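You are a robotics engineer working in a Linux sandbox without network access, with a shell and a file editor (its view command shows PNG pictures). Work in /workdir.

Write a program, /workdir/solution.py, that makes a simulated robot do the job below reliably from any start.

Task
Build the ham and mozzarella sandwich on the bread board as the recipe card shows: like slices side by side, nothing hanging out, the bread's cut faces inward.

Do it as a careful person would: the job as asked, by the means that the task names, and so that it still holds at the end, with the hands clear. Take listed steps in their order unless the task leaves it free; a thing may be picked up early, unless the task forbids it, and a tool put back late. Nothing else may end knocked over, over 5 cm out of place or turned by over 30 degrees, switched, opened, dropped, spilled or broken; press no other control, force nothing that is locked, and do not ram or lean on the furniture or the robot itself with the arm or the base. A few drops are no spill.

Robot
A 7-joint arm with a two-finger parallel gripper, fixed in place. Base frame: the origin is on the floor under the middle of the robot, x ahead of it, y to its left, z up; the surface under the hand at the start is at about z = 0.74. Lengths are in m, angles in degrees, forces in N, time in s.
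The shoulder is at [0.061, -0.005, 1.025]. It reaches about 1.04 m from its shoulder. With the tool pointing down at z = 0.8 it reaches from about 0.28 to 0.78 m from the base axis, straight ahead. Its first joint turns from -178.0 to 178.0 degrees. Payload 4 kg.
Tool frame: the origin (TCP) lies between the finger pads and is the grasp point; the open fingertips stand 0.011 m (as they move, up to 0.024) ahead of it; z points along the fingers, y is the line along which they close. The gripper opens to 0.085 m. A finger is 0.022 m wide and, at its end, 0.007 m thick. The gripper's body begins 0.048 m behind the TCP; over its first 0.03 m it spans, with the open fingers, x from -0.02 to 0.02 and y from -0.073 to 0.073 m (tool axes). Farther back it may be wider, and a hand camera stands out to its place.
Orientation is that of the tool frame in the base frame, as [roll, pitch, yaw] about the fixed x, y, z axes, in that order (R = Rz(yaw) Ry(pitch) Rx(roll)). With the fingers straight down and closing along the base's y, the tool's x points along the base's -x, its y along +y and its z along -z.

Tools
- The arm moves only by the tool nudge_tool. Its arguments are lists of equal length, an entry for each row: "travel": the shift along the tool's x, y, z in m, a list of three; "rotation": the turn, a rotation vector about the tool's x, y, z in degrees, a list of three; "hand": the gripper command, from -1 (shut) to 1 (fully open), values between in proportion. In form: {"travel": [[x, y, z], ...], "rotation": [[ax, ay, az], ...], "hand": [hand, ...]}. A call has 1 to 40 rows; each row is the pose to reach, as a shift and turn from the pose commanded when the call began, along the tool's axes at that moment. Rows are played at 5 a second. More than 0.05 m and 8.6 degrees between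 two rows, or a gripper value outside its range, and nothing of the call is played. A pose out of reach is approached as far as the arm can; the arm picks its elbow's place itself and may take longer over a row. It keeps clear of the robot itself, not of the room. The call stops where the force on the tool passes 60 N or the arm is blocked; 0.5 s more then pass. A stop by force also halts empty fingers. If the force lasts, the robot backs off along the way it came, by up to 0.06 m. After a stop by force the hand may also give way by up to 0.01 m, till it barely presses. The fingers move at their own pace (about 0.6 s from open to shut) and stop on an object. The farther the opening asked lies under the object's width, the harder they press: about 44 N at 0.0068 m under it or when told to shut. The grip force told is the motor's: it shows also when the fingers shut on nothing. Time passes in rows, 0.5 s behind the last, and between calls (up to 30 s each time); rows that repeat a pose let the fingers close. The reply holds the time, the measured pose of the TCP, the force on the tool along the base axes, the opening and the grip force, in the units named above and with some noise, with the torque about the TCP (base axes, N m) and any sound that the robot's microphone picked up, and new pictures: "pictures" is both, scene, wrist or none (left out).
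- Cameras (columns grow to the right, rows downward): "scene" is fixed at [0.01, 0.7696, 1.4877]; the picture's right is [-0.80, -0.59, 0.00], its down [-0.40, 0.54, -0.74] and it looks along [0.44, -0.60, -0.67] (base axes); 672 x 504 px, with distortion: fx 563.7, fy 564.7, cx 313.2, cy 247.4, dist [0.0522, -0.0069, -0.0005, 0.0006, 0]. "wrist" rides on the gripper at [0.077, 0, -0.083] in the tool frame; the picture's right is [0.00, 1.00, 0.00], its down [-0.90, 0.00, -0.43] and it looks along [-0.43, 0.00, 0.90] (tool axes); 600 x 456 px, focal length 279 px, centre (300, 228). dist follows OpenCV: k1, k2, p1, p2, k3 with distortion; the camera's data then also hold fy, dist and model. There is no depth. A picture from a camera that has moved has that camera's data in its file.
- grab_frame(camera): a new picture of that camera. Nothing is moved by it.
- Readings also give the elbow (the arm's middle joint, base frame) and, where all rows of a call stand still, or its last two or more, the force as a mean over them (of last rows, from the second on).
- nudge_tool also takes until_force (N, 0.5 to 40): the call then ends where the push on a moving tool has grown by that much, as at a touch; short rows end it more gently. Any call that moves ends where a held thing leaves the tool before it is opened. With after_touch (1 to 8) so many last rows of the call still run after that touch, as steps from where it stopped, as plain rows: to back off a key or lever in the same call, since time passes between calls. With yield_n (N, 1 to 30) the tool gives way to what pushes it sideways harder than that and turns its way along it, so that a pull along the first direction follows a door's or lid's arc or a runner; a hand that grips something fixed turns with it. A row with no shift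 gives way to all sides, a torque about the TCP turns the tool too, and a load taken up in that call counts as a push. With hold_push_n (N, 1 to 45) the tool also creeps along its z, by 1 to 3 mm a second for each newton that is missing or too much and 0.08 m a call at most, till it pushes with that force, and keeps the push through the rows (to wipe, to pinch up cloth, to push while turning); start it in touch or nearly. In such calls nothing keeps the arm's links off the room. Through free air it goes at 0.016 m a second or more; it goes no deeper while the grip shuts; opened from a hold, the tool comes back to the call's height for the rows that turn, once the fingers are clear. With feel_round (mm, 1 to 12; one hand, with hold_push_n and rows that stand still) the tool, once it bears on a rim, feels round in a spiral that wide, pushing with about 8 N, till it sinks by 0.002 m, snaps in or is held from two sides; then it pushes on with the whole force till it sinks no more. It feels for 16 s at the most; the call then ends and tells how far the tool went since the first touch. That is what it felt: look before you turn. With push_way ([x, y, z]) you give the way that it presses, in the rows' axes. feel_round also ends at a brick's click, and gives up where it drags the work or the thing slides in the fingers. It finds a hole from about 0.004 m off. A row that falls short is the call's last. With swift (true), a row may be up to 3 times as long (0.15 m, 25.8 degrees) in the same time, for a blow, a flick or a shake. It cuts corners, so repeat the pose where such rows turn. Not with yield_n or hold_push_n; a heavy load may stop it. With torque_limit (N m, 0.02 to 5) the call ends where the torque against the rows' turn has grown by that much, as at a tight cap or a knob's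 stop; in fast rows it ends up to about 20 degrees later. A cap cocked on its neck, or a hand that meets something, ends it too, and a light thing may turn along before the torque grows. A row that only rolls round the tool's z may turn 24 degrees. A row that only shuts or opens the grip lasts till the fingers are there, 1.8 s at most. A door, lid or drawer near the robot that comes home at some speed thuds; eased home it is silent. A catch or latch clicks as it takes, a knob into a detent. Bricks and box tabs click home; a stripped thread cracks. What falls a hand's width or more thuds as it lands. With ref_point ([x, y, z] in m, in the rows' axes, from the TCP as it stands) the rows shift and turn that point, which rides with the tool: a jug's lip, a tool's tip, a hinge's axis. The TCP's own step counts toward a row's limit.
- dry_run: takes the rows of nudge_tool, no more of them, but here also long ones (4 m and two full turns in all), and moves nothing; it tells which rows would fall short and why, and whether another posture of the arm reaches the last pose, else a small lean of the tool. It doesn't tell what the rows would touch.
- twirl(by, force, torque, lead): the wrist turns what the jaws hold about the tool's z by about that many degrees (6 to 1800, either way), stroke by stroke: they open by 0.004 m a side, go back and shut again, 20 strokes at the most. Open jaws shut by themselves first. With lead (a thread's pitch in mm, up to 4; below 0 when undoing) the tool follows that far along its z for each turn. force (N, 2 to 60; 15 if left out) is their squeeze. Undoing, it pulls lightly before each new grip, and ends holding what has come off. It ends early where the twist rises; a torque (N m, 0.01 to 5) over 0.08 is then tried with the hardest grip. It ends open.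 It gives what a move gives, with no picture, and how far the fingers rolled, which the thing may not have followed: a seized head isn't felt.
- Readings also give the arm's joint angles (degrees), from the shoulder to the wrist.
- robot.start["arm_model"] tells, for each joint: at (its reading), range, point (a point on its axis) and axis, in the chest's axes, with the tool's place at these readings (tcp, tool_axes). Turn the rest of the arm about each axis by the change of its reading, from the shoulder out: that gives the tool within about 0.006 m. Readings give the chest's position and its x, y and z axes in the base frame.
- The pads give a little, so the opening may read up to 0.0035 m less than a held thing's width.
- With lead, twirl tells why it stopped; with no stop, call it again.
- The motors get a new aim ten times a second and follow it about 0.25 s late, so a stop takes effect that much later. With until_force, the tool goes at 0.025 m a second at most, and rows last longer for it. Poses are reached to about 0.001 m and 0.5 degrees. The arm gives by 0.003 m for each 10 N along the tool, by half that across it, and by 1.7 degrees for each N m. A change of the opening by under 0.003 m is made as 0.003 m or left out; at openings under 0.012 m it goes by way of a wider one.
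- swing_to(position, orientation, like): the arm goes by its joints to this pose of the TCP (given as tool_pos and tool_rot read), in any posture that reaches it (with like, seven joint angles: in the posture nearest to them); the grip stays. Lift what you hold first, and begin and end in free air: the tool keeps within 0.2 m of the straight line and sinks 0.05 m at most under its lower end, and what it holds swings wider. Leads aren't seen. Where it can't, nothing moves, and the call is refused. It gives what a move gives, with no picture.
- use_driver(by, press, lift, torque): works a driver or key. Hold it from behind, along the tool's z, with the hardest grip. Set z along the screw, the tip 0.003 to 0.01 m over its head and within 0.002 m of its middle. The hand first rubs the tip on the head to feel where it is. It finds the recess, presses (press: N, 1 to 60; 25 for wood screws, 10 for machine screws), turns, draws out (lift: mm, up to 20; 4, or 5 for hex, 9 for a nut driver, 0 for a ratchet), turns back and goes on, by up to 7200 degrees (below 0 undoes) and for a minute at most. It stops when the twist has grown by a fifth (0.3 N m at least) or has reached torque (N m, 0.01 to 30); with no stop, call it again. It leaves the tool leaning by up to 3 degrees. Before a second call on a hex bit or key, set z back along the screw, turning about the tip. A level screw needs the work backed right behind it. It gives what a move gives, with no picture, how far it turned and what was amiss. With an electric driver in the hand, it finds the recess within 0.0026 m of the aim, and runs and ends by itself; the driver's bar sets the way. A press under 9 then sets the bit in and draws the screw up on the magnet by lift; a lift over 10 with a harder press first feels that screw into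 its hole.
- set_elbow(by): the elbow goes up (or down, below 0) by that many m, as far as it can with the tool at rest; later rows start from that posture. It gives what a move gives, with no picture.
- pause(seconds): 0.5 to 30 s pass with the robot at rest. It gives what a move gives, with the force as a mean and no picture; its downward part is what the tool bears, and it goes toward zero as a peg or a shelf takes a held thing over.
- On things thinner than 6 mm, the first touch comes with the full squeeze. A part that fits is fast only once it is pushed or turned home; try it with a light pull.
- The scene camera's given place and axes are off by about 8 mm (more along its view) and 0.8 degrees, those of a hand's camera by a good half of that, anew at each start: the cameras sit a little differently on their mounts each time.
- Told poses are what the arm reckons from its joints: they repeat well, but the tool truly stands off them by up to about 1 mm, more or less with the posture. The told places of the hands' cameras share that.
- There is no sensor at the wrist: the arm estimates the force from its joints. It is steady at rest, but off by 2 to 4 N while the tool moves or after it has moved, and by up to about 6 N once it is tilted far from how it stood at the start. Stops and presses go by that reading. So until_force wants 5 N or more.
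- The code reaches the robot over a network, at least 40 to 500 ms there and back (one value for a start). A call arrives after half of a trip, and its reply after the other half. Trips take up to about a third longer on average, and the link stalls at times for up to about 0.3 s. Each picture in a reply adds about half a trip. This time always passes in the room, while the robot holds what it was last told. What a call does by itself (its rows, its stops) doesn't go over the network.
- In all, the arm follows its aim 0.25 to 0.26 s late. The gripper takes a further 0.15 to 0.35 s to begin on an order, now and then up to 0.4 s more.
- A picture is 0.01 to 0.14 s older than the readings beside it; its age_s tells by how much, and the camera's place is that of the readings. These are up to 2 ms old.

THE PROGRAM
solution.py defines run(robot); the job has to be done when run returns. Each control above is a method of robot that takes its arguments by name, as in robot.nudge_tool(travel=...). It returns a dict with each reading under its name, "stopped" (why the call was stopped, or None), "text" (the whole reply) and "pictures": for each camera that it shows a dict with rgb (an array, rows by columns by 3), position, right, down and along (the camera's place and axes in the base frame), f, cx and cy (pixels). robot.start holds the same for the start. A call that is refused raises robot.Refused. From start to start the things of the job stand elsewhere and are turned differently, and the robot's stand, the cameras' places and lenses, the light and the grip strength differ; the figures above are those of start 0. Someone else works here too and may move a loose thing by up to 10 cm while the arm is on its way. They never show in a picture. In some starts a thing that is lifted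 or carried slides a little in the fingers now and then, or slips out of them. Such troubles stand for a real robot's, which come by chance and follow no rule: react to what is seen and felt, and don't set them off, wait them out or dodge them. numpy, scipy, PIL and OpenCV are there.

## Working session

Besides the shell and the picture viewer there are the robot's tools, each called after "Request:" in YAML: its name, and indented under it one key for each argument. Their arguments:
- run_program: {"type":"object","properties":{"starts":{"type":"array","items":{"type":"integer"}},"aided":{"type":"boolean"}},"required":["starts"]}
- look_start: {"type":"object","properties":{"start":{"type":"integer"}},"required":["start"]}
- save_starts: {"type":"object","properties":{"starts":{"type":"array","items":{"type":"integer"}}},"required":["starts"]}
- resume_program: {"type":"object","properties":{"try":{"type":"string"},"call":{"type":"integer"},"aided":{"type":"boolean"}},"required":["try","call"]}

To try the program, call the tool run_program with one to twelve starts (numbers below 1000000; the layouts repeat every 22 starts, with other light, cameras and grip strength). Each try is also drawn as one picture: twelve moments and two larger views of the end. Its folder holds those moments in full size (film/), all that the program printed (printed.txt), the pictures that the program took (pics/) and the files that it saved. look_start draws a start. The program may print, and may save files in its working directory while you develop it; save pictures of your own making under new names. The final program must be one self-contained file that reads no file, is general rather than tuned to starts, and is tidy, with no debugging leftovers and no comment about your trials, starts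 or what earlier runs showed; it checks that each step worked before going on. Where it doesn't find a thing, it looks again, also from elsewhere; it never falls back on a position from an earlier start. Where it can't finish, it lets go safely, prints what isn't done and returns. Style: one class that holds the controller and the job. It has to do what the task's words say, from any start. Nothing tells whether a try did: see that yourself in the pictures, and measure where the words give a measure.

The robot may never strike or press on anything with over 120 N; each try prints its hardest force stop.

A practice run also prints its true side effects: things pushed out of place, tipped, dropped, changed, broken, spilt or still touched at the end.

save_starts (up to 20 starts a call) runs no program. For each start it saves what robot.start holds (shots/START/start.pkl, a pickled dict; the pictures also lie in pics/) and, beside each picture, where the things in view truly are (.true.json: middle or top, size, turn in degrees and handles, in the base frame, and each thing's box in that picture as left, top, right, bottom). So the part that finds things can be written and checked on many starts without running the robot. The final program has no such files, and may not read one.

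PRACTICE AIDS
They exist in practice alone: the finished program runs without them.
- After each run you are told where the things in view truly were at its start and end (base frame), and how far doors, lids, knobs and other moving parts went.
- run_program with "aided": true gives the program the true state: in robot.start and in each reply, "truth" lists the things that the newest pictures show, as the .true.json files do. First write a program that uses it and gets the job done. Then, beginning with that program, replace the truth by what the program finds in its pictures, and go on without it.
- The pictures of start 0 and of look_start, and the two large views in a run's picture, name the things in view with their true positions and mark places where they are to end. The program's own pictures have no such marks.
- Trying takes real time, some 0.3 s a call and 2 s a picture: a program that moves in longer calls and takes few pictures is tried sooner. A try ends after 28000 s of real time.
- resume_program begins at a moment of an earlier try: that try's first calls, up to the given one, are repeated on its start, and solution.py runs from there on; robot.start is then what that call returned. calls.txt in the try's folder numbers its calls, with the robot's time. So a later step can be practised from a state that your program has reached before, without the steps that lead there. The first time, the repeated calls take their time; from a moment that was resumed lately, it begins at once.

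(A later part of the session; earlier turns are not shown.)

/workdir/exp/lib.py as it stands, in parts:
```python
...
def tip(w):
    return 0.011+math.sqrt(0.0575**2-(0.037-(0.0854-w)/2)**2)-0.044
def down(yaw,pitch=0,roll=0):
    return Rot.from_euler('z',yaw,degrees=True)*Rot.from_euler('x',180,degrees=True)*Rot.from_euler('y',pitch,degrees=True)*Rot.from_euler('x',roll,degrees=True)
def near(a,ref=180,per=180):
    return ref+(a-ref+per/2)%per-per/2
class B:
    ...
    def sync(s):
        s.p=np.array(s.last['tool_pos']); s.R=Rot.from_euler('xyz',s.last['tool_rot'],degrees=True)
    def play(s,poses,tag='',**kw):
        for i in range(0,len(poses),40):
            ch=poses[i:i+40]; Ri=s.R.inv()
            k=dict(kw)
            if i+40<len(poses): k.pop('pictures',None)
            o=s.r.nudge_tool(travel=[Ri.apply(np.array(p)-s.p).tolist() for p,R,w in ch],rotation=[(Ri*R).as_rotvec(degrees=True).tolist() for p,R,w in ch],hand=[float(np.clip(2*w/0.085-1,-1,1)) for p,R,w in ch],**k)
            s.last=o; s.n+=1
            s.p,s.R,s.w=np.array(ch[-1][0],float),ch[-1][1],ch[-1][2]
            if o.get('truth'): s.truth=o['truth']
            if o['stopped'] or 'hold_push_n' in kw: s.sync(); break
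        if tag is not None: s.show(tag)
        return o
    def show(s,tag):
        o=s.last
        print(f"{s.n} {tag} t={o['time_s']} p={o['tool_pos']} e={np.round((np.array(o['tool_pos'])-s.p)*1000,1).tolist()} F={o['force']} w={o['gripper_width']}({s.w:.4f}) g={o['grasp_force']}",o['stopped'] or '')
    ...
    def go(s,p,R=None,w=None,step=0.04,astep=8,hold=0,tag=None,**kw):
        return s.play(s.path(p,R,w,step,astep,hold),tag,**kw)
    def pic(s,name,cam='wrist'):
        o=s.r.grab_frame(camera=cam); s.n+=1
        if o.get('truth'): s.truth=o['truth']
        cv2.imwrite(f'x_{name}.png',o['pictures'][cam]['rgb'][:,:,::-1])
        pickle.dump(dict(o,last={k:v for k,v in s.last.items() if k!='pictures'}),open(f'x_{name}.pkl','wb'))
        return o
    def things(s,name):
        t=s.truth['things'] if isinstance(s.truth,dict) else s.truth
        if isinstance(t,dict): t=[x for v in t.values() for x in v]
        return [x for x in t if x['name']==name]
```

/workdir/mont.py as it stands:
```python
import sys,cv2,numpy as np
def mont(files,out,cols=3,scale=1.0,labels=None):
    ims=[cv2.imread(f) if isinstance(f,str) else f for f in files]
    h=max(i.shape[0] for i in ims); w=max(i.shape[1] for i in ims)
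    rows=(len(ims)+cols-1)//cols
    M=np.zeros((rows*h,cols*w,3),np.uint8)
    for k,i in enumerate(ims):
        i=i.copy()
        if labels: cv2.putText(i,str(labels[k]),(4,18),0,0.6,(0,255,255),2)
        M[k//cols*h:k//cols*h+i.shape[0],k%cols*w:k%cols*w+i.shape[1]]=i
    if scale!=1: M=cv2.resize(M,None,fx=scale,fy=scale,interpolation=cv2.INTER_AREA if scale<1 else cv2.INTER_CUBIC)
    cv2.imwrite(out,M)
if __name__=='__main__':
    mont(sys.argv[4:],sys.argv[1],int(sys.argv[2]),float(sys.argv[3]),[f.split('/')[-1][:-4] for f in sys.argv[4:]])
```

Request:
run_program:
  starts: [0]
  aided: true

```text
start 0: the program ran to its end; ended at 85 s after 75 calls; force stops 0; side effects: none; picture: runs/003_start0/film.png
truly, at the start (base frame, m): roll bottom middle [0.453, 0.522, 0.753], turned -83.0 degrees; courgette slice middle [0.622, 0.543, 0.747], turned -83.0 degrees; tomato slice middle [0.435, -0.015, 0.748], turned -51.0 degrees; tomato slice middle [0.415, -0.121, 0.748], turned -1.0 degrees; mozzarella slice middle [0.506, -0.028, 0.749]; mozzarella slice middle [0.487, -0.134, 0.749]; ham slice middle [0.583, -0.043, 0.745], its own corners [[0.562, -0.006, 0.745], [0.55, -0.069, 0.745], [0.604, -0.08, 0.745], [0.616, -0.016, 0.745]], 100% lying open; ham slice middle [0.562, -0.149, 0.745], its own corners [[0.541, -0.112, 0.745], [0.53, -0.175, 0.745], [0.583, -0.185, 0.745], [0.596, -0.122, 0.745]], 100% lying open; rocket leaf middle [0.651, -0.056, 0.745], its own corners [[0.643, -0.03, 0.745], [0.634, -0.077, 0.745], [0.66, -0.083, 0.745], [0.669, -0.034, 0.745]], 100% lying open; rocket leaf middle [0.631, -0.162, 0.745], its own corners [[0.623, -0.135, 0.746], [0.614, -0.183, 0.746], [0.639, -0.188, 0.746], [0.649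, -0.14, 0.746]], 100% lying open; roll top middle [0.537, 0.533, 0.756], turned -83.0 degrees; bread board middle [0.538, 0.229, 0.748], turned 86.0 degrees; blue platter middle [0.536, -0.089, 0.745], turned -101.0 degrees
truly, at the end (base frame, m): roll bottom middle [0.453, 0.522, 0.753], turned -83.0 degrees; courgette slice middle [0.622, 0.543, 0.747], turned -83.0 degrees; tomato slice middle [0.435, -0.015, 0.748], turned -51.0 degrees; tomato slice middle [0.415, -0.121, 0.748], turned -1.0 degrees; mozzarella slice middle [0.506, -0.028, 0.749]; mozzarella slice middle [0.487, -0.134, 0.749]; ham slice middle [0.583, -0.043, 0.745], its own corners [[0.562, -0.006, 0.745], [0.55, -0.069, 0.745], [0.604, -0.08, 0.745], [0.616, -0.016, 0.745]], 100% lying open; ham slice middle [0.562, -0.149, 0.745], its own corners [[0.541, -0.112, 0.745], [0.53, -0.175, 0.745], [0.583, -0.185, 0.745], [0.596, -0.122, 0.745]], 100% lying open; rocket leaf middle [0.651, -0.056, 0.745], its own corners [[0.643, -0.03, 0.745], [0.634, -0.077, 0.745], [0.66, -0.083, 0.745], [0.669, -0.034, 0.745]], 100% lying open; rocket leaf middle [0.631, -0.162, 0.745], its own corners [[0.623, -0.135, 0.746], [0.614, -0.183, 0.746], [0.639, -0.188, 0.746], [0.649, -0.14, 0.746]], 100% lying open; roll top middle [0.537, 0.533, 0.756], turned -83.0 degrees; bread board middle [0.538, 0.229, 0.748], turned 86.0 degrees; blue platter middle [0.536, -0.089, 0.745], turned -101.0 degrees
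F=[1.8, -0.2, 0.1] w=0.0352(0.0350) g=0.1 
54    dz -0.002 t=61.7 p=[0.4343, 0.0738, 0.8249] e=[-103.7, -155.2, 47.6] F=[1.6, -0.2, 0.2] w=0.0352(0.0350) g=0.2 
55    dz -0.003 t=62.9 p=[0.434, 0.0739, 0.8237] e=[-104.0, -155.1, 47.4] F=[1.3, -1.0, 0.4] w=0.0352(0.0350) g=0.1 
57 above 0.02 t=65.2 p=[0.4304, 0.074, 0.8358] e=[-107.6, -155.0, 47.5] F=[1.8, -0.1, 1.3] w=0.02(0.0200) g=0.1 
58    dz 0.002 t=66.3 p=[0.4323, 0.0735, 0.8299] e=[-105.7, -155.5, 47.6] F=[1.7, 0.6, 1.1] w=0.02(0.0200) g=0.0 
59    dz 0.001 t=67.5 p=[0.4325, 0.0737, 0.8289] e=[-105.5, -155.3, 47.6] F=[1.4, 0.6, 1.2] w=0.02(0.0200) g=0.1 
60    dz 0 t=68.7 p=[0.4333, 0.0743, 0.8278] e=[-104.7, -154.7, 47.5] F=[1.2, 0.8, 0.7] w=0.02(0.0200) g=0.1 
61    dz -0.001 t=69.8 p=[0.4334, 0.0742, 0.8267] e=[-104.6, -154.8, 47.4] F=[1.4, 0.5, 0.6] w=0.02(0.0200) g=0.0 
62    dz -0.002 t=71.0 p=[0.4331, 0.0742, 0.8258] e=[-104.9, -154.8, 47.5] F=[1.7, 0.8, 0.6] w=0.02(0.0200) g=0.0 
63    dz -0.003 t=72.1 p=[0.4339, 0.0734, 0.8248] e=[-104.1, -155.6, 47.5] F=[1.5, 0.6, 0.7] w=0.02(0.0200) g=0.0 
65 above 0.0 t=74.5 p=[0.4307, 0.0741, 0.8356] e=[-107.3, -154.9, 47.4] F=[1.5, 1.0, 0.3] w=0.0(0.0000) g=32.6 
66    dz 0.002 t=75.6 p=[0.4325, 0.0741, 0.83] e=[-105.5, -154.9, 47.8] F=[1.4, 0.4, 0.8] w=0.0(0.0000) g=33.3 
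67    dz 0.001 t=76.8 p=[0.4325, 0.0741, 0.829] e=[-105.5, -154.9, 47.8] F=[1.7, 0.3, 0.8] w=0.0(0.0000) g=33.1 
68    dz 0 t=78.0 p=[0.4325, 0.0741, 0.828] e=[-105.5, -154.9, 47.8] F=[1.2, 0.2, 0.9] w=0.0(0.0000) g=33.0 
69    dz -0.001 t=79.1 p=[0.4339, 0.0738, 0.8268] e=[-104.1, -155.2, 47.6] F=[1.3, 0.3, 0.4] w=0.0(0.0000) g=32.9 
70    dz -0.002 t=80.3 p=[0.4339, 0.0738, 0.8258] e=[-104.1, -155.2, 47.6] F=[1.3, 0.3, 1.2] w=0.0(0.0000) g=32.6 
71    dz -0.003 t=81.4 p=[0.4338, 0.0739, 0.8246] e=[-104.2, -155.1, 47.4] F=[1.2, 0.8, 1.8] w=0.0(0.0000) g=32.8 
73 until t=84.3 p=[0.4346, 0.0741, 0.8227] e=[-103.4, -154.9, 47.7] F=[2.4, 0.6, 1.5] w=0.0(0.0000) g=33.0 
time_s: 84.3
tool_pos: [0.4346, 0.0741, 0.8227]
tool_rot: [-179.8, 15.5, -179.0]
force: [2.4, 0.6, 1.5]
ft_torque: [-0.1, 0.16, 0.16]
gripper_width: 0.0
grasp_force: 33.0
joint angles: [65.1, 78.4, 107.3, 133.4, -84.3, 89.2, -108.6]
elbow: [0.246, 0.3689, 1.1039]
joints allow a turn about the tool's z of: [60.0, -280.0]
chest position: [-0.0, 0.0, 1.0247]
chest axes: [[1.0, 0.0, 0.0], [0.0, 1.0, 0.0], [0.0, 0.0, 1.0]]
74 up t=85.3 p=[0.4143, 0.0733, 0.8947] e=[-123.7, -155.7, 44.7] F=[1.3, 1.1, 0.7] w=0.0(0.0000) g=33.0
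```

```bash
cd /workdir; ls runs/003_start0 runs/003_start0/pics | head -40; head -32 runs/003_start0/printed.txt | cut -c1-260; head -5 runs/003_start0/calls.txt | cut -c1-200
```

```text
runs/003_start0:
calls.txt
film
film.png
pics
printed.txt
solution.py
x_board.pkl
x_board.png
x_card.pkl
x_card.png
x_courgette_slice.pkl
x_courgette_slice.png
x_ham_slice.pkl
x_ham_slice.png
x_mozzarella_slice.pkl
x_mozzarella_slice.png
x_rocket_leaf.pkl
x_rocket_leaf.png
x_roll_bottom.pkl
x_roll_bottom.png
x_roll_top.pkl
x_roll_top.png
x_shut.pkl
x_shut.png

runs/003_start0/pics:
000_scene.json
000_scene.png
000_wrist.json
000_wrist.png
002_wrist.json
002_wrist.png
005_wrist.json
005_wrist.png
007_wrist.json
007_wrist.png
009_wrist.json
009_wrist.png
012_wrist.json
<class 'list'> [{'name': 'roll bottom', 'centre': [0.453, 0.522, 0.753], 'size': [0.144, 0.06, 0.018], 'yaw': -83.0, 'tilt': 0, 'foot_top_z': [0.744, 0.762]}, {'name': 'courgette slice', 'centre': [0.622, 0.543, 0.7
1 card t=3.2 p=[0.5501, 0.2199, 0.9801] e=[0.1, -0.1, 0.1] F=[1.0, -1.5, 0.4] w=0.0853(0.0850) g=0.0 
time_s: 3.2
tool_pos: [0.5501, 0.2199, 0.9801]
tool_rot: [-179.9, 35.1, -179.8]
force: [1.0, -1.5, 0.4]
mean force: [1.12, -0.65, 0.65]
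ft_torque: [0.42, -0.16, 0.05]
gripper_width: 0.0853
grasp_force: 0.0
joint angles: [86.0, 35.5, 77.7, 110.7, -45.7, 31.5, -168.1]
elbow: [0.0879, 0.2479, 1.3641]
joints allow a turn about the tool's z of: [20.0, -360.0]
chest position: [-0.0, 0.0, 1.0247]
chest axes: [[1.0, 0.0, 0.0], [0.0, 1.0, 0.0], [0.0, 0.0, 1.0]]
dict_keys(['stopped', 'text', 'taken', 'truth', 'pictures'])
3 roll bottom t=5.9 p=[0.5078, 0.3871, 0.8907] e=[34.8, -134.9, 70.7] F=[0.5, -0.9, 1.0] w=0.0853(0.0850) g=0.0 
5 roll top t=6.8 p=[0.5104, 0.3881, 0.8917] e=[-46.6, -144.9, 71.7] F=[0.8, -0.9, 0.7] w=0.0853(0.0850) g=0.1 
7 courgette slice t=7.6 p=[0.5177, 0.39, 0.8935] e=[-124.3, -153.0, 73.5] F=[0.8, -0.2, 0.5] w=0.0853(0.0850) g=0.1 
9 ham slice t=11.5 p=[0.4895, -0.197, 0.8845] e=[-113.5, -154.0, 64.5] F=[-0.3, 1.4, 1.2] w=0.0853(0.0850) g=0.1 
11 rocket leaf t=12.8 p=[0.5553, -0.2086, 0.9027] e=[-115.7, -152.6, 82.7] F=[1.2, 0.1, 1.2] w=0.0853(0.0850) g=0.0 
13 mozzarella slice t=14.5 p=[0.4149, -0.1829, 0.8636] e=[-111.1, -154.9, 43.6] F=[2.1, 3.2, -0.4] w=0.0853(0.0850) g=0.0 
15 board t=16.8 p=[0.4194, 0.0742, 0.8753] e=[-118.6, -154.8, 45.3] F=[-0.1, 0.2, 0.3] w=0.0853(0.0850) g=0.1 
17 above 0.085 t=18.6 p=[0.4348, 0.0737, 0.823] e=[-103.2, -155.3, 47.8] F=[1.9, 1.3, 0.0] w=0.0853(0.0850) g=0.0 
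18    dz 0.002 t=19.8 p=[0.4364, 0.074, 0.8171] e=[-101.6, -155.0, 47.9] F=[2.0, 0.6, -0.2] w=0.0853(0.0850) g=0.1 
19    dz 0.001 t=20.9 p=[0.4367, 0.0739, 0.8159] e=[-101.3, -155.1, 47.7] F=[2.4, 0.3, -0.2] w=0.0853(0.0850) g=0.2 
20    dz 0 t=22.1 p=[0.4363, 0.0738, 0.815] e=[-101.7, -155.2, 47.8] F=[2.5, 0.4, 0.1] w=0.0853(0.0850) g=0.1 
21    dz -0.001 t=23.3 p=[0.4364, 0.0738, 0.814] e=[-101.6, -155.2, 47.8] F=[2.3, 0.1, -0.3] w=0.0853(0.0850) g=0.1 
22    dz -0.002 t=24.4 p=[0.4374, 0.0745, 0.813] e=[-100.6, -154.5, 47.8] F=[1.8, 0.2, -0.3] w=0.0853(0.0850) g=0.0 
23    dz -0.003 t=25.6 p=[0.4371, 0.0744, 0.8122] e=[-100.9, -154.6, 48.0] F=[2.0, -0.3, -0.5] w=0.0853(0.0850) g=0.1 
25 above 0.07 t=27.9 p=[0.4325, 0.0742, 0.828] e=[-105.5, -154.8, 47.5] F=[0.3, 1.3, 0.3] w=0.07(0.0700) g=0.0 
26    dz 0.002 t=29.1 p=[0.4347, 0.074, 0.8222] e=[-103.3, -155.0, 47.7] F=[0.0, 1.0, 0.6] w=0.07(0.0700) g=0.1 
1 3.2 s nudge_tool
2 3.2 s grab_frame
3 5.9 s nudge_tool
4 5.9 s grab_frame
5 6.8 s nudge_tool
```

View /workdir/runs/003_start0/film.png

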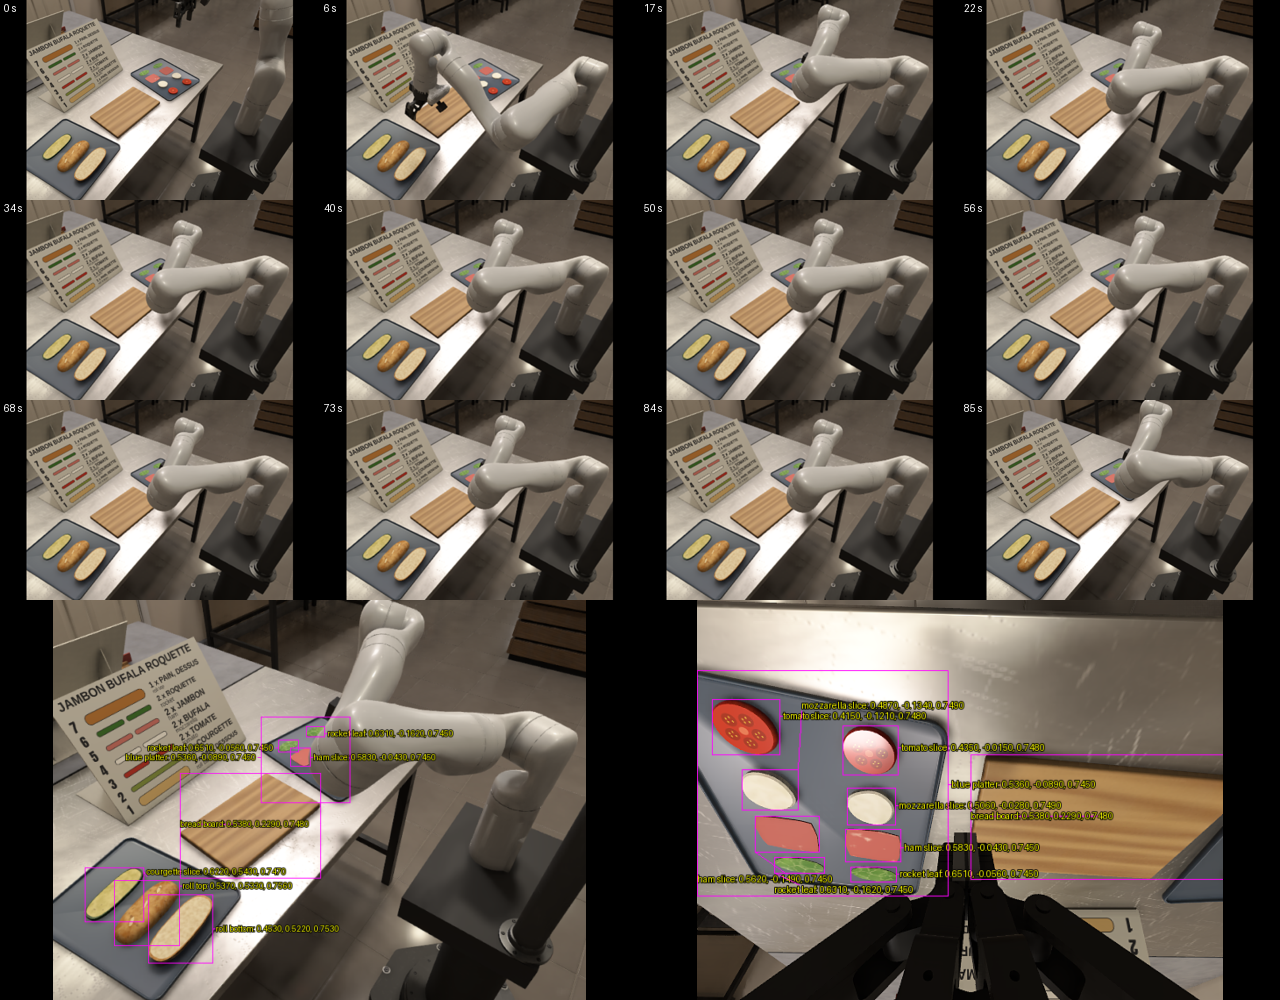

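View /workdir/runs/003_start0/x_card.png

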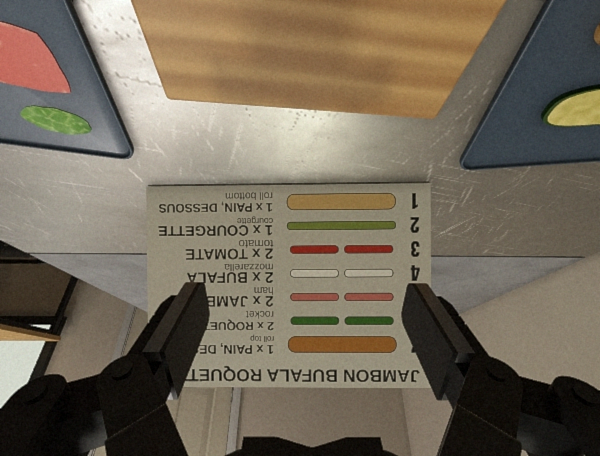

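```bash
cd /workdir; python3 - <<'E'
s=open('exp/lib.py').read()
s=s.replace("""            if o['stopped'] or 'hold_push_n' in kw: s.sync(); break
""","""            if o['stopped'] or 'hold_push_n' in kw: s.sync(); break
            if np.linalg.norm(np.array(o['tool_pos'])-s.p)>0.008:
                print('SHORT',o['text']); s.sync(); break
""")
s=s.replace("    def pic(s","""    def swing(s,p,yaw):
        az=math.degrees(math.atan2(p[1],p[0]-0.06)); R=down(yaw)
        o=s.r.swing_to(position=list(p),orientation=R.as_euler('xyz',degrees=True).tolist(),like=[az,25,0,85,0,70,near(yaw-az,0,360)])
        s.last=o; s.n+=1; s.sync(); s.show('swing'); print(o['joint angles'])
    def pic(s""")
open('exp/lib.py','w').write(s)
E
cat > exp/e1.py <<'E'
def run(robot):
    b=B(robot)
    T={n:b.things(n) for n in ['roll bottom','roll top','courgette slice','tomato slice','mozzarella slice','ham slice','rocket leaf','bread board']}
    bd=np.array(T['bread board'][0]['centre'])
    b.swing([0.5,0.2,1.0],90)
    for n in ['roll bottom','roll top','courgette slice','ham slice','rocket leaf','mozzarella slice']:
        c=T[n][0]['centre']
        b.go([c[0],c[1]-0.02,0.82],down(90),hold=1,tag=n); print(b.last['joint angles']); b.pic(n.replace(' ','_'))
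    b.go([bd[0],bd[1],0.83],down(90),hold=1,tag='board'); b.pic('board')
    for w in [0.085,0.06,0.035,0.0]:
        b.go([bd[0],bd[1],0.756+tip(w)+0.008],w=w,hold=4,tag=f'above {w}')
        z=0.756+tip(w)
        for dz in [0.002,0.001,0,-0.001,-0.002,-0.003]:
            b.go([bd[0],bd[1],z+dz],hold=2,tag=f'   dz {dz}')
        b.go([bd[0],bd[1],0.79])
    o=b.go([bd[0],bd[1],0.775],step=0.002,until_force=6,tag='until'); print(o['text'][:300])
    b.go([bd[0],bd[1],0.85],tag='up'); b.pic('shut')
    print('\n'*2+'.'*1500)
E
cat exp/lib.py exp/e1.py > solution.py
```

```text
(no output)
```

Request:
run_program:
  starts: [0]
  aided: true

```text
start 0: the program ran to its end; ended at 69 s after 50 calls; force stops 0; side effects: none; picture: runs/004_start0/film.png
truly, at the start (base frame, m): roll bottom middle [0.453, 0.522, 0.753], turned -83.0 degrees; courgette slice middle [0.622, 0.543, 0.747], turned -83.0 degrees; tomato slice middle [0.435, -0.015, 0.748], turned -51.0 degrees; tomato slice middle [0.415, -0.121, 0.748], turned -1.0 degrees; mozzarella slice middle [0.506, -0.028, 0.749]; mozzarella slice middle [0.487, -0.134, 0.749]; ham slice middle [0.583, -0.043, 0.745], its own corners [[0.562, -0.006, 0.745], [0.55, -0.069, 0.745], [0.604, -0.08, 0.745], [0.616, -0.016, 0.745]], 100% lying open; ham slice middle [0.562, -0.149, 0.745], its own corners [[0.541, -0.112, 0.745], [0.53, -0.175, 0.745], [0.583, -0.185, 0.745], [0.596, -0.122, 0.745]], 100% lying open; rocket leaf middle [0.651, -0.056, 0.745], its own corners [[0.643, -0.03, 0.745], [0.634, -0.077, 0.745], [0.66, -0.083, 0.745], [0.669, -0.034, 0.745]], 100% lying open; rocket leaf middle [0.631, -0.162, 0.745], its own corners [[0.623, -0.135, 0.746], [0.614, -0.183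, 0.746], [0.639, -0.188, 0.746], [0.649, -0.14, 0.746]], 100% lying open; roll top middle [0.537, 0.533, 0.756], turned -83.0 degrees; bread board middle [0.538, 0.229, 0.748], turned 86.0 degrees; blue platter middle [0.536, -0.089, 0.745], turned -101.0 degrees
truly, at the end (base frame, m): roll bottom middle [0.453, 0.522, 0.753], turned -83.0 degrees; courgette slice middle [0.622, 0.543, 0.747], turned -83.0 degrees; tomato slice middle [0.435, -0.015, 0.748], turned -51.0 degrees; tomato slice middle [0.415, -0.121, 0.748], turned -1.0 degrees; mozzarella slice middle [0.506, -0.028, 0.749]; mozzarella slice middle [0.487, -0.134, 0.749]; ham slice middle [0.583, -0.043, 0.745], its own corners [[0.562, -0.006, 0.745], [0.55, -0.069, 0.745], [0.604, -0.08, 0.745], [0.616, -0.016, 0.745]], 100% lying open; ham slice middle [0.562, -0.149, 0.745], its own corners [[0.541, -0.112, 0.745], [0.53, -0.175, 0.745], [0.583, -0.185, 0.745], [0.596, -0.122, 0.745]], 100% lying open; rocket leaf middle [0.651, -0.056, 0.745], its own corners [[0.643, -0.03, 0.745], [0.634, -0.077, 0.745], [0.66, -0.083, 0.745], [0.669, -0.034, 0.745]], 100% lying open; rocket leaf middle [0.631, -0.162, 0.745], its own corners [[0.623, -0.135, 0.746], [0.614, -0.183, 0.746], [0.639, -0.188, 0.746], [0.649, -0.14, 0.746]], 100% lying open; roll top middle [0.537, 0.533, 0.756], turned -83.0 degrees; bread board middle [0.538, 0.229, 0.748], turned 86.0 degrees; recipe card middle [0.859, 0.201, 0.873], turned -88.0 degrees; blue platter middle [0.557, 0.535, 0.745], turned -83.0 degrees; blue platter middle [0.536, -0.089, 0.745], turned -101.0 degrees
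.0(0.0000) g=33.2 
44    dz -0.001 t=63.0 p=[0.5392, 0.2291, 0.7799] e=[1.2, 0.1, 0.7] F=[2.0, -1.0, 1.0] w=0.0(0.0000) g=33.8 
45    dz -0.002 t=64.2 p=[0.5392, 0.2291, 0.7799] e=[1.2, 0.1, 1.7] F=[1.6, -1.2, 3.1] w=0.0(0.0000) g=33.4 
46    dz -0.003 t=65.3 p=[0.5392, 0.2291, 0.7799] e=[1.2, 0.1, 2.7] F=[1.0, -1.5, 4.8] w=0.0(0.0000) g=33.9 
48 until t=68.4 p=[0.5394, 0.2295, 0.7797] e=[0.0, 0.0, 0.0] F=[1.7, 0.1, 1.7] w=0.0(0.0000) g=33.5 stopped in row 8: the force on the tool changed by as much as was asked; the commanded pose now lies on the row's line, as far along as the tool got
time_s: 68.4
tool_pos: [0.5394, 0.2295, 0.7797]
tool_rot: [-180.0, -0.1, 90.2]
force: [1.7, 0.1, 1.7]
ft_torque: [0.07, 0.01, 0.19]
gripper_width: 0.0
grasp_force: 33.5
joint angles: [25.6, 47.1, 0.4, 87.7, -0.5, 45.1, 65.1]
elbow: [0.3411, 0.1289, 1.311]
joints allow a turn about the tool's z of: [
49 up t=69.3 p=[0.5376, 0.2284, 0.8503] e=[-0.4, -0.6, 0.3] F=[1.9, 0.1, -1.2] w=0.0(0.0000) g=32.9 


.........................................................................................................................................................................................................................................................................................................................................................................................................................................................................................................................................................................................................................................................................................................................................................................................................................................................................................................................................................................................................................................................................................................................................................................................................................................................................................................................................................................................................................................................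...................................................................................................
```

```bash
cd /workdir; head -46 runs/004_start0/printed.txt | cut -c1-150 | sed 's/t=.*\] e=/e=/'; cd runs/004_start0; python3 ../../mont.py ../../my/a.png 3 1 x_roll_bottom.png x_roll_top.png x_courgette_slice.png x_ham_slice.png x_rocket_leaf.png x_mozzarella_slice.png
```

```text
1 swing e=[0.0, 0.0, 0.0] F=[0.4, 0.7, 0.7] w=0.0853(0.0850) g=0.1 
[25.0, 25.9, 1.1, 81.5, -0.4, 72.8, 66.3]
2 roll bottom e=[1.6, 0.7, 0.4] F=[1.1, 2.7, -1.1] w=0.0853(0.0850) g=0.1 
[51.9, 56.5, 0.3, 57.3, -0.3, 66.1, 38.5]
4 roll top e=[2.0, 0.3, 1.4] F=[0.8, 0.6, -0.7] w=0.0853(0.0850) g=0.0 
[46.9, 68.3, 0.3, 30.8, -0.3, 80.8, 43.3]
SHORT time_s: 18.0
tool_pos: [0.5756, 0.5164, 0.8211]
tool_rot: [179.6, -0.3, 89.6]
force: [0.3, 1.7, -0.7]
ft_torque: [-0.29, -0.14, 0.14]
gripper_width: 0.0853
grasp_force: 0.1
joint angles: [45.0, 80.6, 3.3, 2.5, -3.2, 96.4, 44.8]
elbow: [0.3569, 0.2901, 1.093]
out of reach, approached as far as the arm can: row 2 (row 2: joint 4 at its end (1 is at the shoulder); short by 0.02 m and 0.0 degrees)
joints allow a turn about the tool's z of: [220.0, -130.0]
chest position: [-0.0, 0.0, 1.0247]
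chest axes: [[1.0, 0.0, 0.0], [0.0, 1.0, 0.0], [0.0, 0.0, 1.0]]
6 courgette slice e=[0.0, 0.0, 0.0] F=[0.3, 1.7, -0.7] w=0.0853(0.0850) g=0.1 
[45.0, 80.6, 3.3, 2.5, -3.2, 96.4, 44.8]
8 ham slice e=[2.6, -0.5, 0.0] F=[0.8, 0.9, 0.7] w=0.0853(0.0850) g=0.1 
[-7.5, 43.2, -0.7, 86.8, 0.4, 49.9, 96.9]
10 rocket leaf e=[2.2, -0.2, 0.0] F=[-0.3, -0.1, -0.7] w=0.0853(0.0850) g=0.0 
[-7.9, 51.1, -0.9, 69.4, 0.7, 59.5, 97.2]
12 mozzarella slice e=[1.8, 0.1, 0.1] F=[1.6, -1.5, 0.2] w=0.0853(0.0850) g=0.1 
[-6.9, 35.5, -0.8, 103.7, 0.5, 40.7, 96.1]
14 board e=[1.1, -0.1, 0.1] F=[0.1, 0.1, -0.8] w=0.0853(0.0850) g=0.1 
16 above 0.085 e=[1.0, -0.4, 0.2] F=[0.5, -0.5, 0.1] w=0.0853(0.0850) g=0.1 
17    dz 0.002 e=[1.1, -0.3, 0.1] F=[1.1, -0.7, -0.2] w=0.0853(0.0850) g=0.0 
18    dz 0.001 e=[1.4, -0.3, 0.1] F=[0.7, -0.4, 0.0] w=0.0853(0.0850) g=0.0 
19    dz 0 e=[1.4, 0.0, 0.4] F=[1.2, -0.3, 0.0] w=0.0853(0.0850) g=0.0 
20    dz -0.001 e=[1.5, 0.0, 0.6] F=[1.2, -0.3, 1.1] w=0.0853(0.0850) g=0.3 
21    dz -0.002 e=[1.5, 0.0, 1.5] F=[0.9, -0.4, 2.8] w=0.0853(0.0850) g=0.9 
22    dz -0.003 e=[1.5, 0.0, 2.5] F=[0.3, -0.6, 4.7] w=0.0853(0.0850) g=0.7 
24 above 0.06 e=[1.1, -0.1, -0.2] F=[1.8, -0.3, 0.8] w=0.06(0.0600) g=0.1 
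25    dz 0.002 e=[1.4, 0.2, -0.4] F=[1.8, 0.5, 0.7] w=0.06(0.0600) g=0.1 
26    dz 0.001 e=[1.4, 0.2, 0.7] F=[1.8, 0.4, 0.8] w=0.06(0.0600) g=0.1 
27    dz 0 e=[1.4, 0.1, 0.6] F=[1.9, 0.6, 0.6] w=0.06(0.0600) g=0.0 
28    dz -0.001 e=[1.4, 0.2, 0.4] F=[2.0, 0.1, 0.5] w=0.06(0.0600) g=0.1 
29    dz -0.002 e=[1.5, 0.2, 1.3] F=[1.9, -0.1, 3.0] w=0.0605(0.0600) g=0.2 
30    dz -0.003 e=[1.5, 0.2, 2.3] F=[1.1, -0.3, 4.9] w=0.0605(0.0600) g=0.5 
32 above 0.035 e=[1.2, -0.1, 0.1] F=[0.7, -0.9, 1.2] w=0.0352(0.0350) g=0.0 
33    dz 0.002 e=[1.3, -0.1, 0.0] F=[1.1, -1.2, 1.2] w=0.0352(0.0350) g=0.0 
34    dz 0.001 e=[1.3, 0.0, -0.2] F=[1.5, -1.2, 1.2] w=0.0352(0.0350) g=0.2 
35    dz 0 e=[1.3, 0.0, -0.1] F=[1.4, -0.7, 1.0] w=0.0352(0.0350) g=0.0 
```

View /workdir/my/a.png

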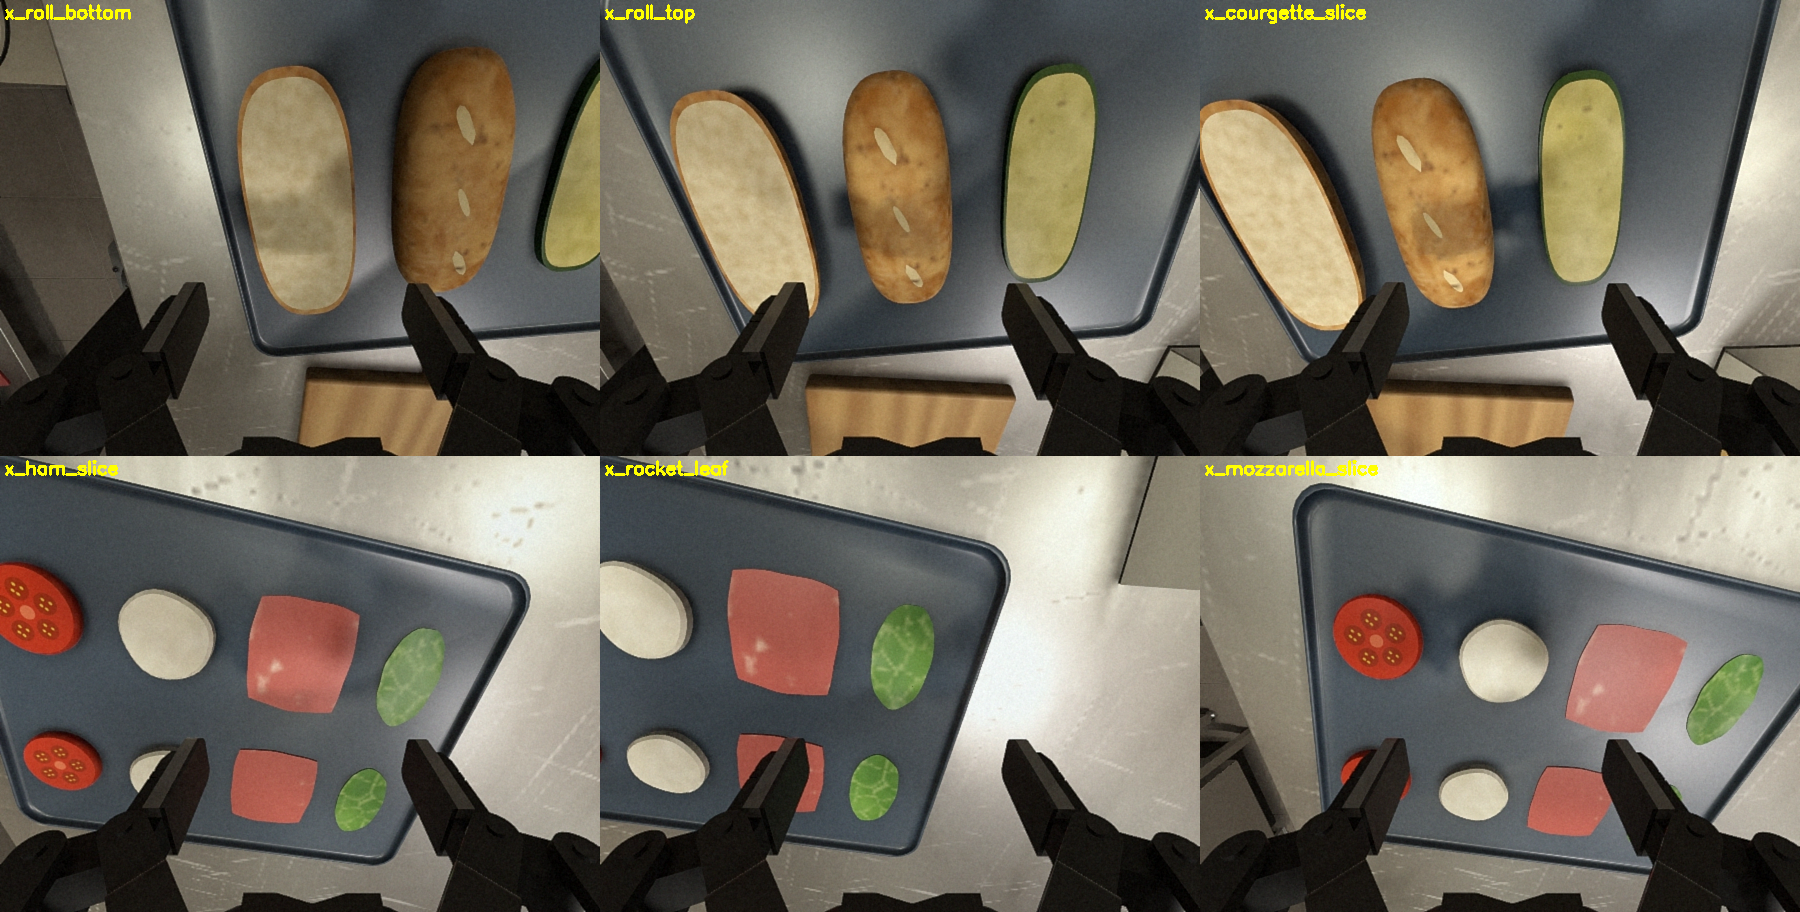

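```bash
cd /workdir; python3 -c "
import json,pickle,numpy as np
for i in range(22):
    s=pickle.load(open(f'shots/{i}/start.pkl','rb'))
    t=json.load(open(f'shots/{i}/pics/000_scene.true.json'))['things']+json.load(open(f'shots/{i}/pics/000_wrist.true.json'))['things']
    o=f'{i} chest {s[\"chest position\"]} '
    seen=set()
    for x in t:
        k=(x['name'],tuple(x['centre']))
        if k in seen: continue
        seen.add(k); c=x['centre']; r=np.hypot(c[0]-.06,c[1])
        if x['name'] in('courgette slice',): o+=f'|{x[\"name\"][:6]} {c[:2]} {x[\"yaw\"]} r={r:.3f}'
        if x['name'] in('roll top','rocket leaf'): o+=f'|{x[\"name\"][:6]} r={r:.3f}'
        if x['name']=='recipe card': o+=f'|card {c} {x[\"yaw\"]} {x[\"size\"]}'
    print(o)
"; python3 -c "
import pickle
o=pickle.load(open('/workdir/runs/003_start0/x_card.pkl','rb'))
print([t for t in o['truth'] if 'card' in t['name']], o['taken'], o['text'])"; sed -n 47,56p runs/004_start0/printed.txt | cut -c1-150 | sed 's/t=.*\] e=/e=/'
```

```text
0 chest [-0.0, 0.0, 1.0247] |courge [0.622, 0.543] -83.0 r=0.781|rocket r=0.594|rocket r=0.594|roll t r=0.715
1 chest [-0.0, -0.0, 1.0248] |courge [0.611, 0.558] -69.0 r=0.784|rocket r=0.612|rocket r=0.616|roll t r=0.708
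2 chest [0.0, 0.0, 1.025] |courge [0.545, 0.515] -91.0 r=0.707|rocket r=0.539|rocket r=0.573|roll t r=0.654
3 chest [-0.0001, 0.0, 1.0247] |courge [0.539, 0.636] -77.0 r=0.796|rocket r=0.585|rocket r=0.588|roll t r=0.733
4 chest [0.0002, 0.0, 1.0249] |courge [0.694, 0.532] -91.0 r=0.828|rocket r=0.698|rocket r=0.711|roll t r=0.765
5 chest [-0.0001, -0.0, 1.0247] |courge [0.662, 0.569] -84.0 r=0.828|rocket r=0.612|rocket r=0.640|roll t r=0.763
6 chest [-0.0001, 0.0, 1.0249] |courge [0.692, 0.53] -98.0 r=0.825|rocket r=0.627|rocket r=0.644|roll t r=0.770
7 chest [0.0001, -0.0002, 1.0249] |courge [0.658, 0.545] -101.0 r=0.809|rocket r=0.627|rocket r=0.660|roll t r=0.762
8 chest [-0.0, -0.0002, 1.0248] |courge [0.674, 0.466] -88.0 r=0.771|rocket r=0.736|rocket r=0.760|roll t r=0.703
9 chest [0.0, 0.0, 1.025] |courge [0.614, 0.561] -81.0 r=0.788|rocket r=0.565|rocket r=0.567|roll t r=0.723
10 chest [0.0001, -0.0, 1.0247] |courge [0.658, 0.542] -86.0 r=0.807|rocket r=0.665|rocket r=0.680|roll t r=0.742
11 chest [0.0001, -0.0001, 1.0247] |courge [0.682, 0.577] -83.0 r=0.848|rocket r=0.725|rocket r=0.703|roll t r=0.782
12 chest [0.0001, -0.0001, 1.025] |courge [0.539, 0.488] -90.0 r=0.684|rocket r=0.593|rocket r=0.622|roll t r=0.627
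13 chest [-0.0001, -0.0001, 1.0248] |courge [0.579, 0.457] -92.0 r=0.692|rocket r=0.567|rocket r=0.586|roll t r=0.632|card [0.818, 0.142, 0.873] -97.0 [0.42, 0.193, 0.265]
14 chest [0.0, -0.0001, 1.0251] |courge [0.674, 0.582] -91.0 r=0.846|rocket r=0.705|rocket r=0.709|roll t r=0.786
15 chest [-0.0, 0.0002, 1.0247] |courge [0.644, 0.455] -86.0 r=0.740|rocket r=0.628|rocket r=0.670|roll t r=0.672
16 chest [-0.0001, 0.0, 1.0247] |courge [0.7, 0.419] -102.0 r=0.765|rocket r=0.738|rocket r=0.765|roll t r=0.708
17 chest [0.0001, -0.0, 1.0248] |courge [0.636, 0.521] -100.0 r=0.777|rocket r=0.615|rocket r=0.624|roll t r=0.728
18 chest [-0.0001, 0.0001, 1.0248] |courge [0.635, 0.516] -88.0 r=0.773|rocket r=0.595|rocket r=0.615|roll t r=0.709
19 chest [0.0001, -0.0001, 1.0247] |courge [0.659, 0.56] -98.0 r=0.820|rocket r=0.679|rocket r=0.694|roll t r=0.770
20 chest [0.0, 0.0, 1.0248] |courge [0.673, 0.49] -98.0 r=0.785|rocket r=0.668|rocket r=0.669|roll t r=0.729
21 chest [-0.0003, -0.0001, 1.0248] |courge [0.564, 0.533] -78.0 r=0.734|rocket r=0.576|rocket r=0.573|roll t r=0.665|card [0.829, 0.191, 0.873] -84.0 [0.42, 0.193, 0.265]
[{'name': 'recipe card', 'centre': [0.859, 0.201, 0.873], 'size': [0.42, 0.193, 0.265], 'yaw': -88.0, 'tilt': 0, 'foot_top_z': [0.74, 1.005]}]  taken
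36    dz -0.001 e=[1.6, 0.1, 0.5] F=[2.0, -0.3, 2.6] w=0.0352(0.0350) g=0.1 
37    dz -0.002 e=[1.6, 0.1, 1.5] F=[1.6, -0.6, 3.9] w=0.0352(0.0350) g=0.0 
38    dz -0.003 e=[1.6, 0.1, 2.5] F=[0.9, -0.9, 5.7] w=0.0352(0.0350) g=0.0 
40 above 0.0 e=[1.2, 0.3, 0.3] F=[1.2, -1.0, 0.1] w=0.0(0.0000) g=33.2 
41    dz 0.002 e=[1.1, 0.1, 0.4] F=[1.7, -0.3, 0.5] w=0.0(0.0000) g=33.8 
42    dz 0.001 e=[1.2, 0.2, 0.4] F=[2.1, -0.1, 0.4] w=0.0(0.0000) g=33.2 
43    dz 0 e=[1.2, 0.2, 0.4] F=[2.1, -0.4, 0.4] w=0.0(0.0000) g=33.2 
44    dz -0.001 e=[1.2, 0.1, 0.7] F=[2.0, -1.0, 1.0] w=0.0(0.0000) g=33.8 
45    dz -0.002 e=[1.2, 0.1, 1.7] F=[1.6, -1.2, 3.1] w=0.0(0.0000) g=33.4 
46    dz -0.003 e=[1.2, 0.1, 2.7] F=[1.0, -1.5, 4.8] w=0.0(0.0000) g=33.9 
```

```bash
cd /workdir; cat >> exp/lib.py <<'E'
    def sheet(s,t):
        c=np.array(t['own_corners']); e=[c[1]-c[0],c[2]-c[1]]; e=max(e,key=np.linalg.norm)
        return np.array(t['centre']),near(math.degrees(math.atan2(e[1],e[0])),90)
    def shut(s,xy,z,w1,n=8,hold=2,tag='shut',**kw):
        ws=np.linspace(s.w,w1,n+1)[1:].tolist()+[w1]*hold
        return s.play([(np.array([xy[0],xy[1],z+tip(w)]),s.R,w) for w in ws],tag,**kw)
    def tell(s,name,xy):
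        t=min(s.things(name),key=lambda t:np.hypot(t['centre'][0]-xy[0],t['centre'][1]-xy[1]),default=None)
        print('   TRUE',t)
E
cat > exp/e2.py <<'E'
def run(robot):
    b=B(robot)
    H=b.things('ham slice'); K=b.things('rocket leaf'); bd=np.array(b.things('bread board')[0]['centre'])
    b.swing([0.55,0.0,0.9],90)
    jobs=[('h0',H[0],0,0.030,0.0,-0.0015,(-0.04,-0.08)),('h1',H[1],0,0.070,0.035,-0.0005,(0.04,-0.08)),('k0',K[0],0,0.042,0.014,-0.0005,(-0.04,0.05)),('k1',K[1],-90,0.03,0.0,-0.0015,(0.04,0.05))]
    for nm,t,dy,w0,w1,dz,off in jobs:
        c,yaw=b.sheet(t); zf=0.744 if w1>0 else 0.7455
        b.go([c[0],c[1],0.80],down(yaw+dy),w=w0,hold=1)
        b.go([c[0],c[1],zf+tip(w0)+dz],step=0.01,hold=2,tag=nm+' down'); b.pic(nm+'_0')
        b.shut(c,zf+dz,w1,n=10,hold=3); b.pic(nm+'_1')
        b.go([c[0],c[1],0.83],step=0.01,hold=2,tag='lift'); b.pic(nm+'_2'); b.tell(t['name'],c)
        q=bd[:2]+off
        b.go([q[0],q[1],0.83],step=0.03,tag='carry')
        b.go([q[0],q[1],0.7575+tip(w1)+0.001],step=0.01,hold=1,tag='set'); b.pic(nm+'_3')
        b.shut(q,0.7585,w0,n=6,tag='open'); b.pic(nm+'_4')
        b.go([q[0],q[1],0.83],step=0.01,hold=4); b.pic(nm+'_5'); b.tell(t['name'],q); print('   aim',q,yaw)
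E
cat exp/lib.py exp/e2.py > solution.py
```

```text
(no output)
```

Request:
run_program:
  starts: [0]
  aided: true

```text
start 0: the program ran to its end; ended at 139 s after 57 calls; force stops 0; side effects: none; picture: runs/005_start0/film.png
truly, at the start (base frame, m): roll bottom middle [0.453, 0.522, 0.753], turned -83.0 degrees; courgette slice middle [0.622, 0.543, 0.747], turned -83.0 degrees; tomato slice middle [0.435, -0.015, 0.748], turned -51.0 degrees; tomato slice middle [0.415, -0.121, 0.748], turned -1.0 degrees; mozzarella slice middle [0.506, -0.028, 0.749]; mozzarella slice middle [0.487, -0.134, 0.749]; ham slice middle [0.583, -0.043, 0.745], its own corners [[0.562, -0.006, 0.745], [0.55, -0.069, 0.745], [0.604, -0.08, 0.745], [0.616, -0.016, 0.745]], 100% lying open; ham slice middle [0.562, -0.149, 0.745], its own corners [[0.541, -0.112, 0.745], [0.53, -0.175, 0.745], [0.583, -0.185, 0.745], [0.596, -0.122, 0.745]], 100% lying open; rocket leaf middle [0.651, -0.056, 0.745], its own corners [[0.643, -0.03, 0.745], [0.634, -0.077, 0.745], [0.66, -0.083, 0.745], [0.669, -0.034, 0.745]], 100% lying open; rocket leaf middle [0.631, -0.162, 0.745], its own corners [[0.623, -0.135, 0.746], [0.614, -0.183, 0.746], [0.639, -0.188, 0.746], [0.649, -0.14, 0.746]], 100% lying open; roll top middle [0.537, 0.533, 0.756], turned -83.0 degrees; bread board middle [0.538, 0.229, 0.748], turned 86.0 degrees; blue platter middle [0.536, -0.089, 0.745], turned -101.0 degrees
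truly, at the end (base frame, m): roll bottom middle [0.453, 0.522, 0.753], turned -83.0 degrees; courgette slice middle [0.622, 0.543, 0.747], turned -83.0 degrees; tomato slice middle [0.435, -0.015, 0.748], turned -51.0 degrees; tomato slice middle [0.415, -0.121, 0.748], turned -1.0 degrees; mozzarella slice middle [0.506, -0.028, 0.749]; mozzarella slice middle [0.487, -0.134, 0.749]; ham slice middle [0.497, 0.149, 0.76], its own corners [[0.482, 0.187, 0.757], [0.464, 0.126, 0.757], [0.517, 0.114, 0.757], [0.528, 0.167, 0.762]], 96% lying open; ham slice middle [0.563, -0.149, 0.745], its own corners [[0.541, -0.112, 0.745], [0.531, -0.175, 0.745], [0.584, -0.185, 0.745], [0.597, -0.122, 0.745]], 100% lying open; rocket leaf middle [0.498, 0.279, 0.761], its own corners [[0.492, 0.305, 0.76], [0.482, 0.257, 0.759], [0.504, 0.252, 0.759], [0.513, 0.301, 0.76]], 100% lying open; rocket leaf middle [0.578, 0.279, 0.76], its own corners [[0.568, 0.3, 0.757], [0.565, 0.262, 0.758], [0.59, 0.261, 0.758], [0.593, 0.294, 0.757]], 96% lying open; roll top middle [0.537, 0.533, 0.756], turned -83.0 degrees; bread board middle [0.538, 0.229, 0.748], turned 86.0 degrees; blue platter middle [0.557, 0.535, 0.745], turned -83.0 degrees; recipe card middle [0.859, 0.201, 0.873], turned -88.0 degrees; blue platter middle [0.536, -0.089, 0.745], turned -101.0 degrees
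0420) g=0.0 
33 shut t=96.5 p=[0.6512, -0.055, 0.7679] e=[0.2, 1.0, -0.1] F=[0.5, -1.2, -0.2] w=0.0127(0.0140) g=0.0 
35 lift t=99.0 p=[0.6514, -0.055, 0.8296] e=[0.4, 1.0, -0.4] F=[3.0, -0.8, 0.1] w=0.0127(0.0140) g=0.1 
   TRUE {'name': 'rocket leaf', 'centre': [0.652, -0.057, 0.816], 'corners': [[0.64, -0.086, 0.819], [0.651, -0.089, 0.818], [0.664, -0.027, 0.821], [0.653, -0.025, 0.821]], 'top_z': 0.825, 'own_corners': [[0.649, -0.031, 0.815], [0.64, -0.078, 0.813], [0.655, -0.082, 0.813], [0.663, -0.034, 0.814]], 'lies_open': 0.68}
37 carry t=102.3 p=[0.4971, 0.2789, 0.8312] e=[-0.9, -0.1, 1.2] F=[0.2, 0.5, 0.2] w=0.0127(0.0140) g=0.1 
38 set t=104.0 p=[0.4964, 0.279, 0.784] e=[-1.6, 0.0, 1.0] F=[0.1, 1.4, 1.8] w=0.0127(0.0140) g=0.1 
40 open t=107.3 p=[0.4965, 0.2788, 0.7821] e=[-1.5, -0.2, 1.2] F=[0.8, 1.4, 2.1] w=0.0415(0.0420) g=0.2 
   TRUE {'name': 'rocket leaf', 'centre': [0.498, 0.279, 0.761], 'corners': [[0.486, 0.249, 0.763], [0.497, 0.246, 0.762], [0.51, 0.309, 0.765], [0.498, 0.311, 0.764]], 'top_z': 0.767, 'own_corners': [[0.492, 0.305, 0.76], [0.482, 0.257, 0.759], [0.504, 0.252, 0.759], [0.513, 0.301, 0.76]], 'lies_open': 1.0}
   aim [0.498 0.279] 79.15969454566942
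45 k1 down t=115.0 p=[0.6319, -0.1613, 0.769] e=[0.9, 0.7, 1.3] F=[-1.1, 1.2, 5.6] w=0.0295(0.0300) g=0.3 
47 shut t=125.0 p=[0.6323, -0.1616, 0.7705] e=[1.3, 0.4, 2.3] F=[0.0, 0.0, 5.7] w=0.0025(0.0000) g=43.7 
49 lift t=127.5 p=[0.6316, -0.1615, 0.8296] e=[0.6, 0.5, -0.4] F=[1.9, -0.1, 1.2] w=0.0025(0.0000) g=43.9 
   TRUE {'name': 'rocket leaf', 'centre': [0.632, -0.162, 0.804], 'corners': [[0.612, -0.159, 0.812], [0.629, -0.18, 0.793], [0.649, -0.164, 0.813], [0.634, -0.145, 0.8]], 'top_z': 0.819, 'own_corners': [[0.62, -0.151, 0.799], [0.621, -0.174, 0.797], [0.646, -0.17, 0.8], [0.644, -0.156, 0.798]], 'lies_open': 0.59}
51 carry t=131.2 p=[0.5766, 0.2792, 0.8309] e=[-1.4, 0.2, 0.9] F=[1.2, 0.1, 0.8] w=0.0025(0.0000) g=43.4 
52 set t=132.9 p=[0.5759, 0.2795, 0.7843] e=[-2.1, 0.5, 1.6] F=[0.7, -0.1, 2.0] w=0.0025(0.0000) g=43.5 
54 open t=136.2 p=[0.5762, 0.2795, 0.7835] e=[-1.8, 0.5, 1.3] F=[0.2, 1.8, 1.3] w=0.03(0.0300) g=0.0 
   TRUE {'name': 'rocket leaf', 'centre': [0.578, 0.279, 0.76], 'corners': [[0.564, 0.294, 0.757], [0.571, 0.253, 0.759], [0.59, 0.261, 0.758], [0.588, 0.301, 0.758]], 'top_z': 0.772, 'own_corners': [[0.568, 0.3, 0.757], [0.565, 0.262, 0.758], [0.59, 0.261, 0.758], [0.593, 0.294, 0.757]], 'lies_open': 0.96}
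   aim [0.578 0.279] 79.38034472384487
```

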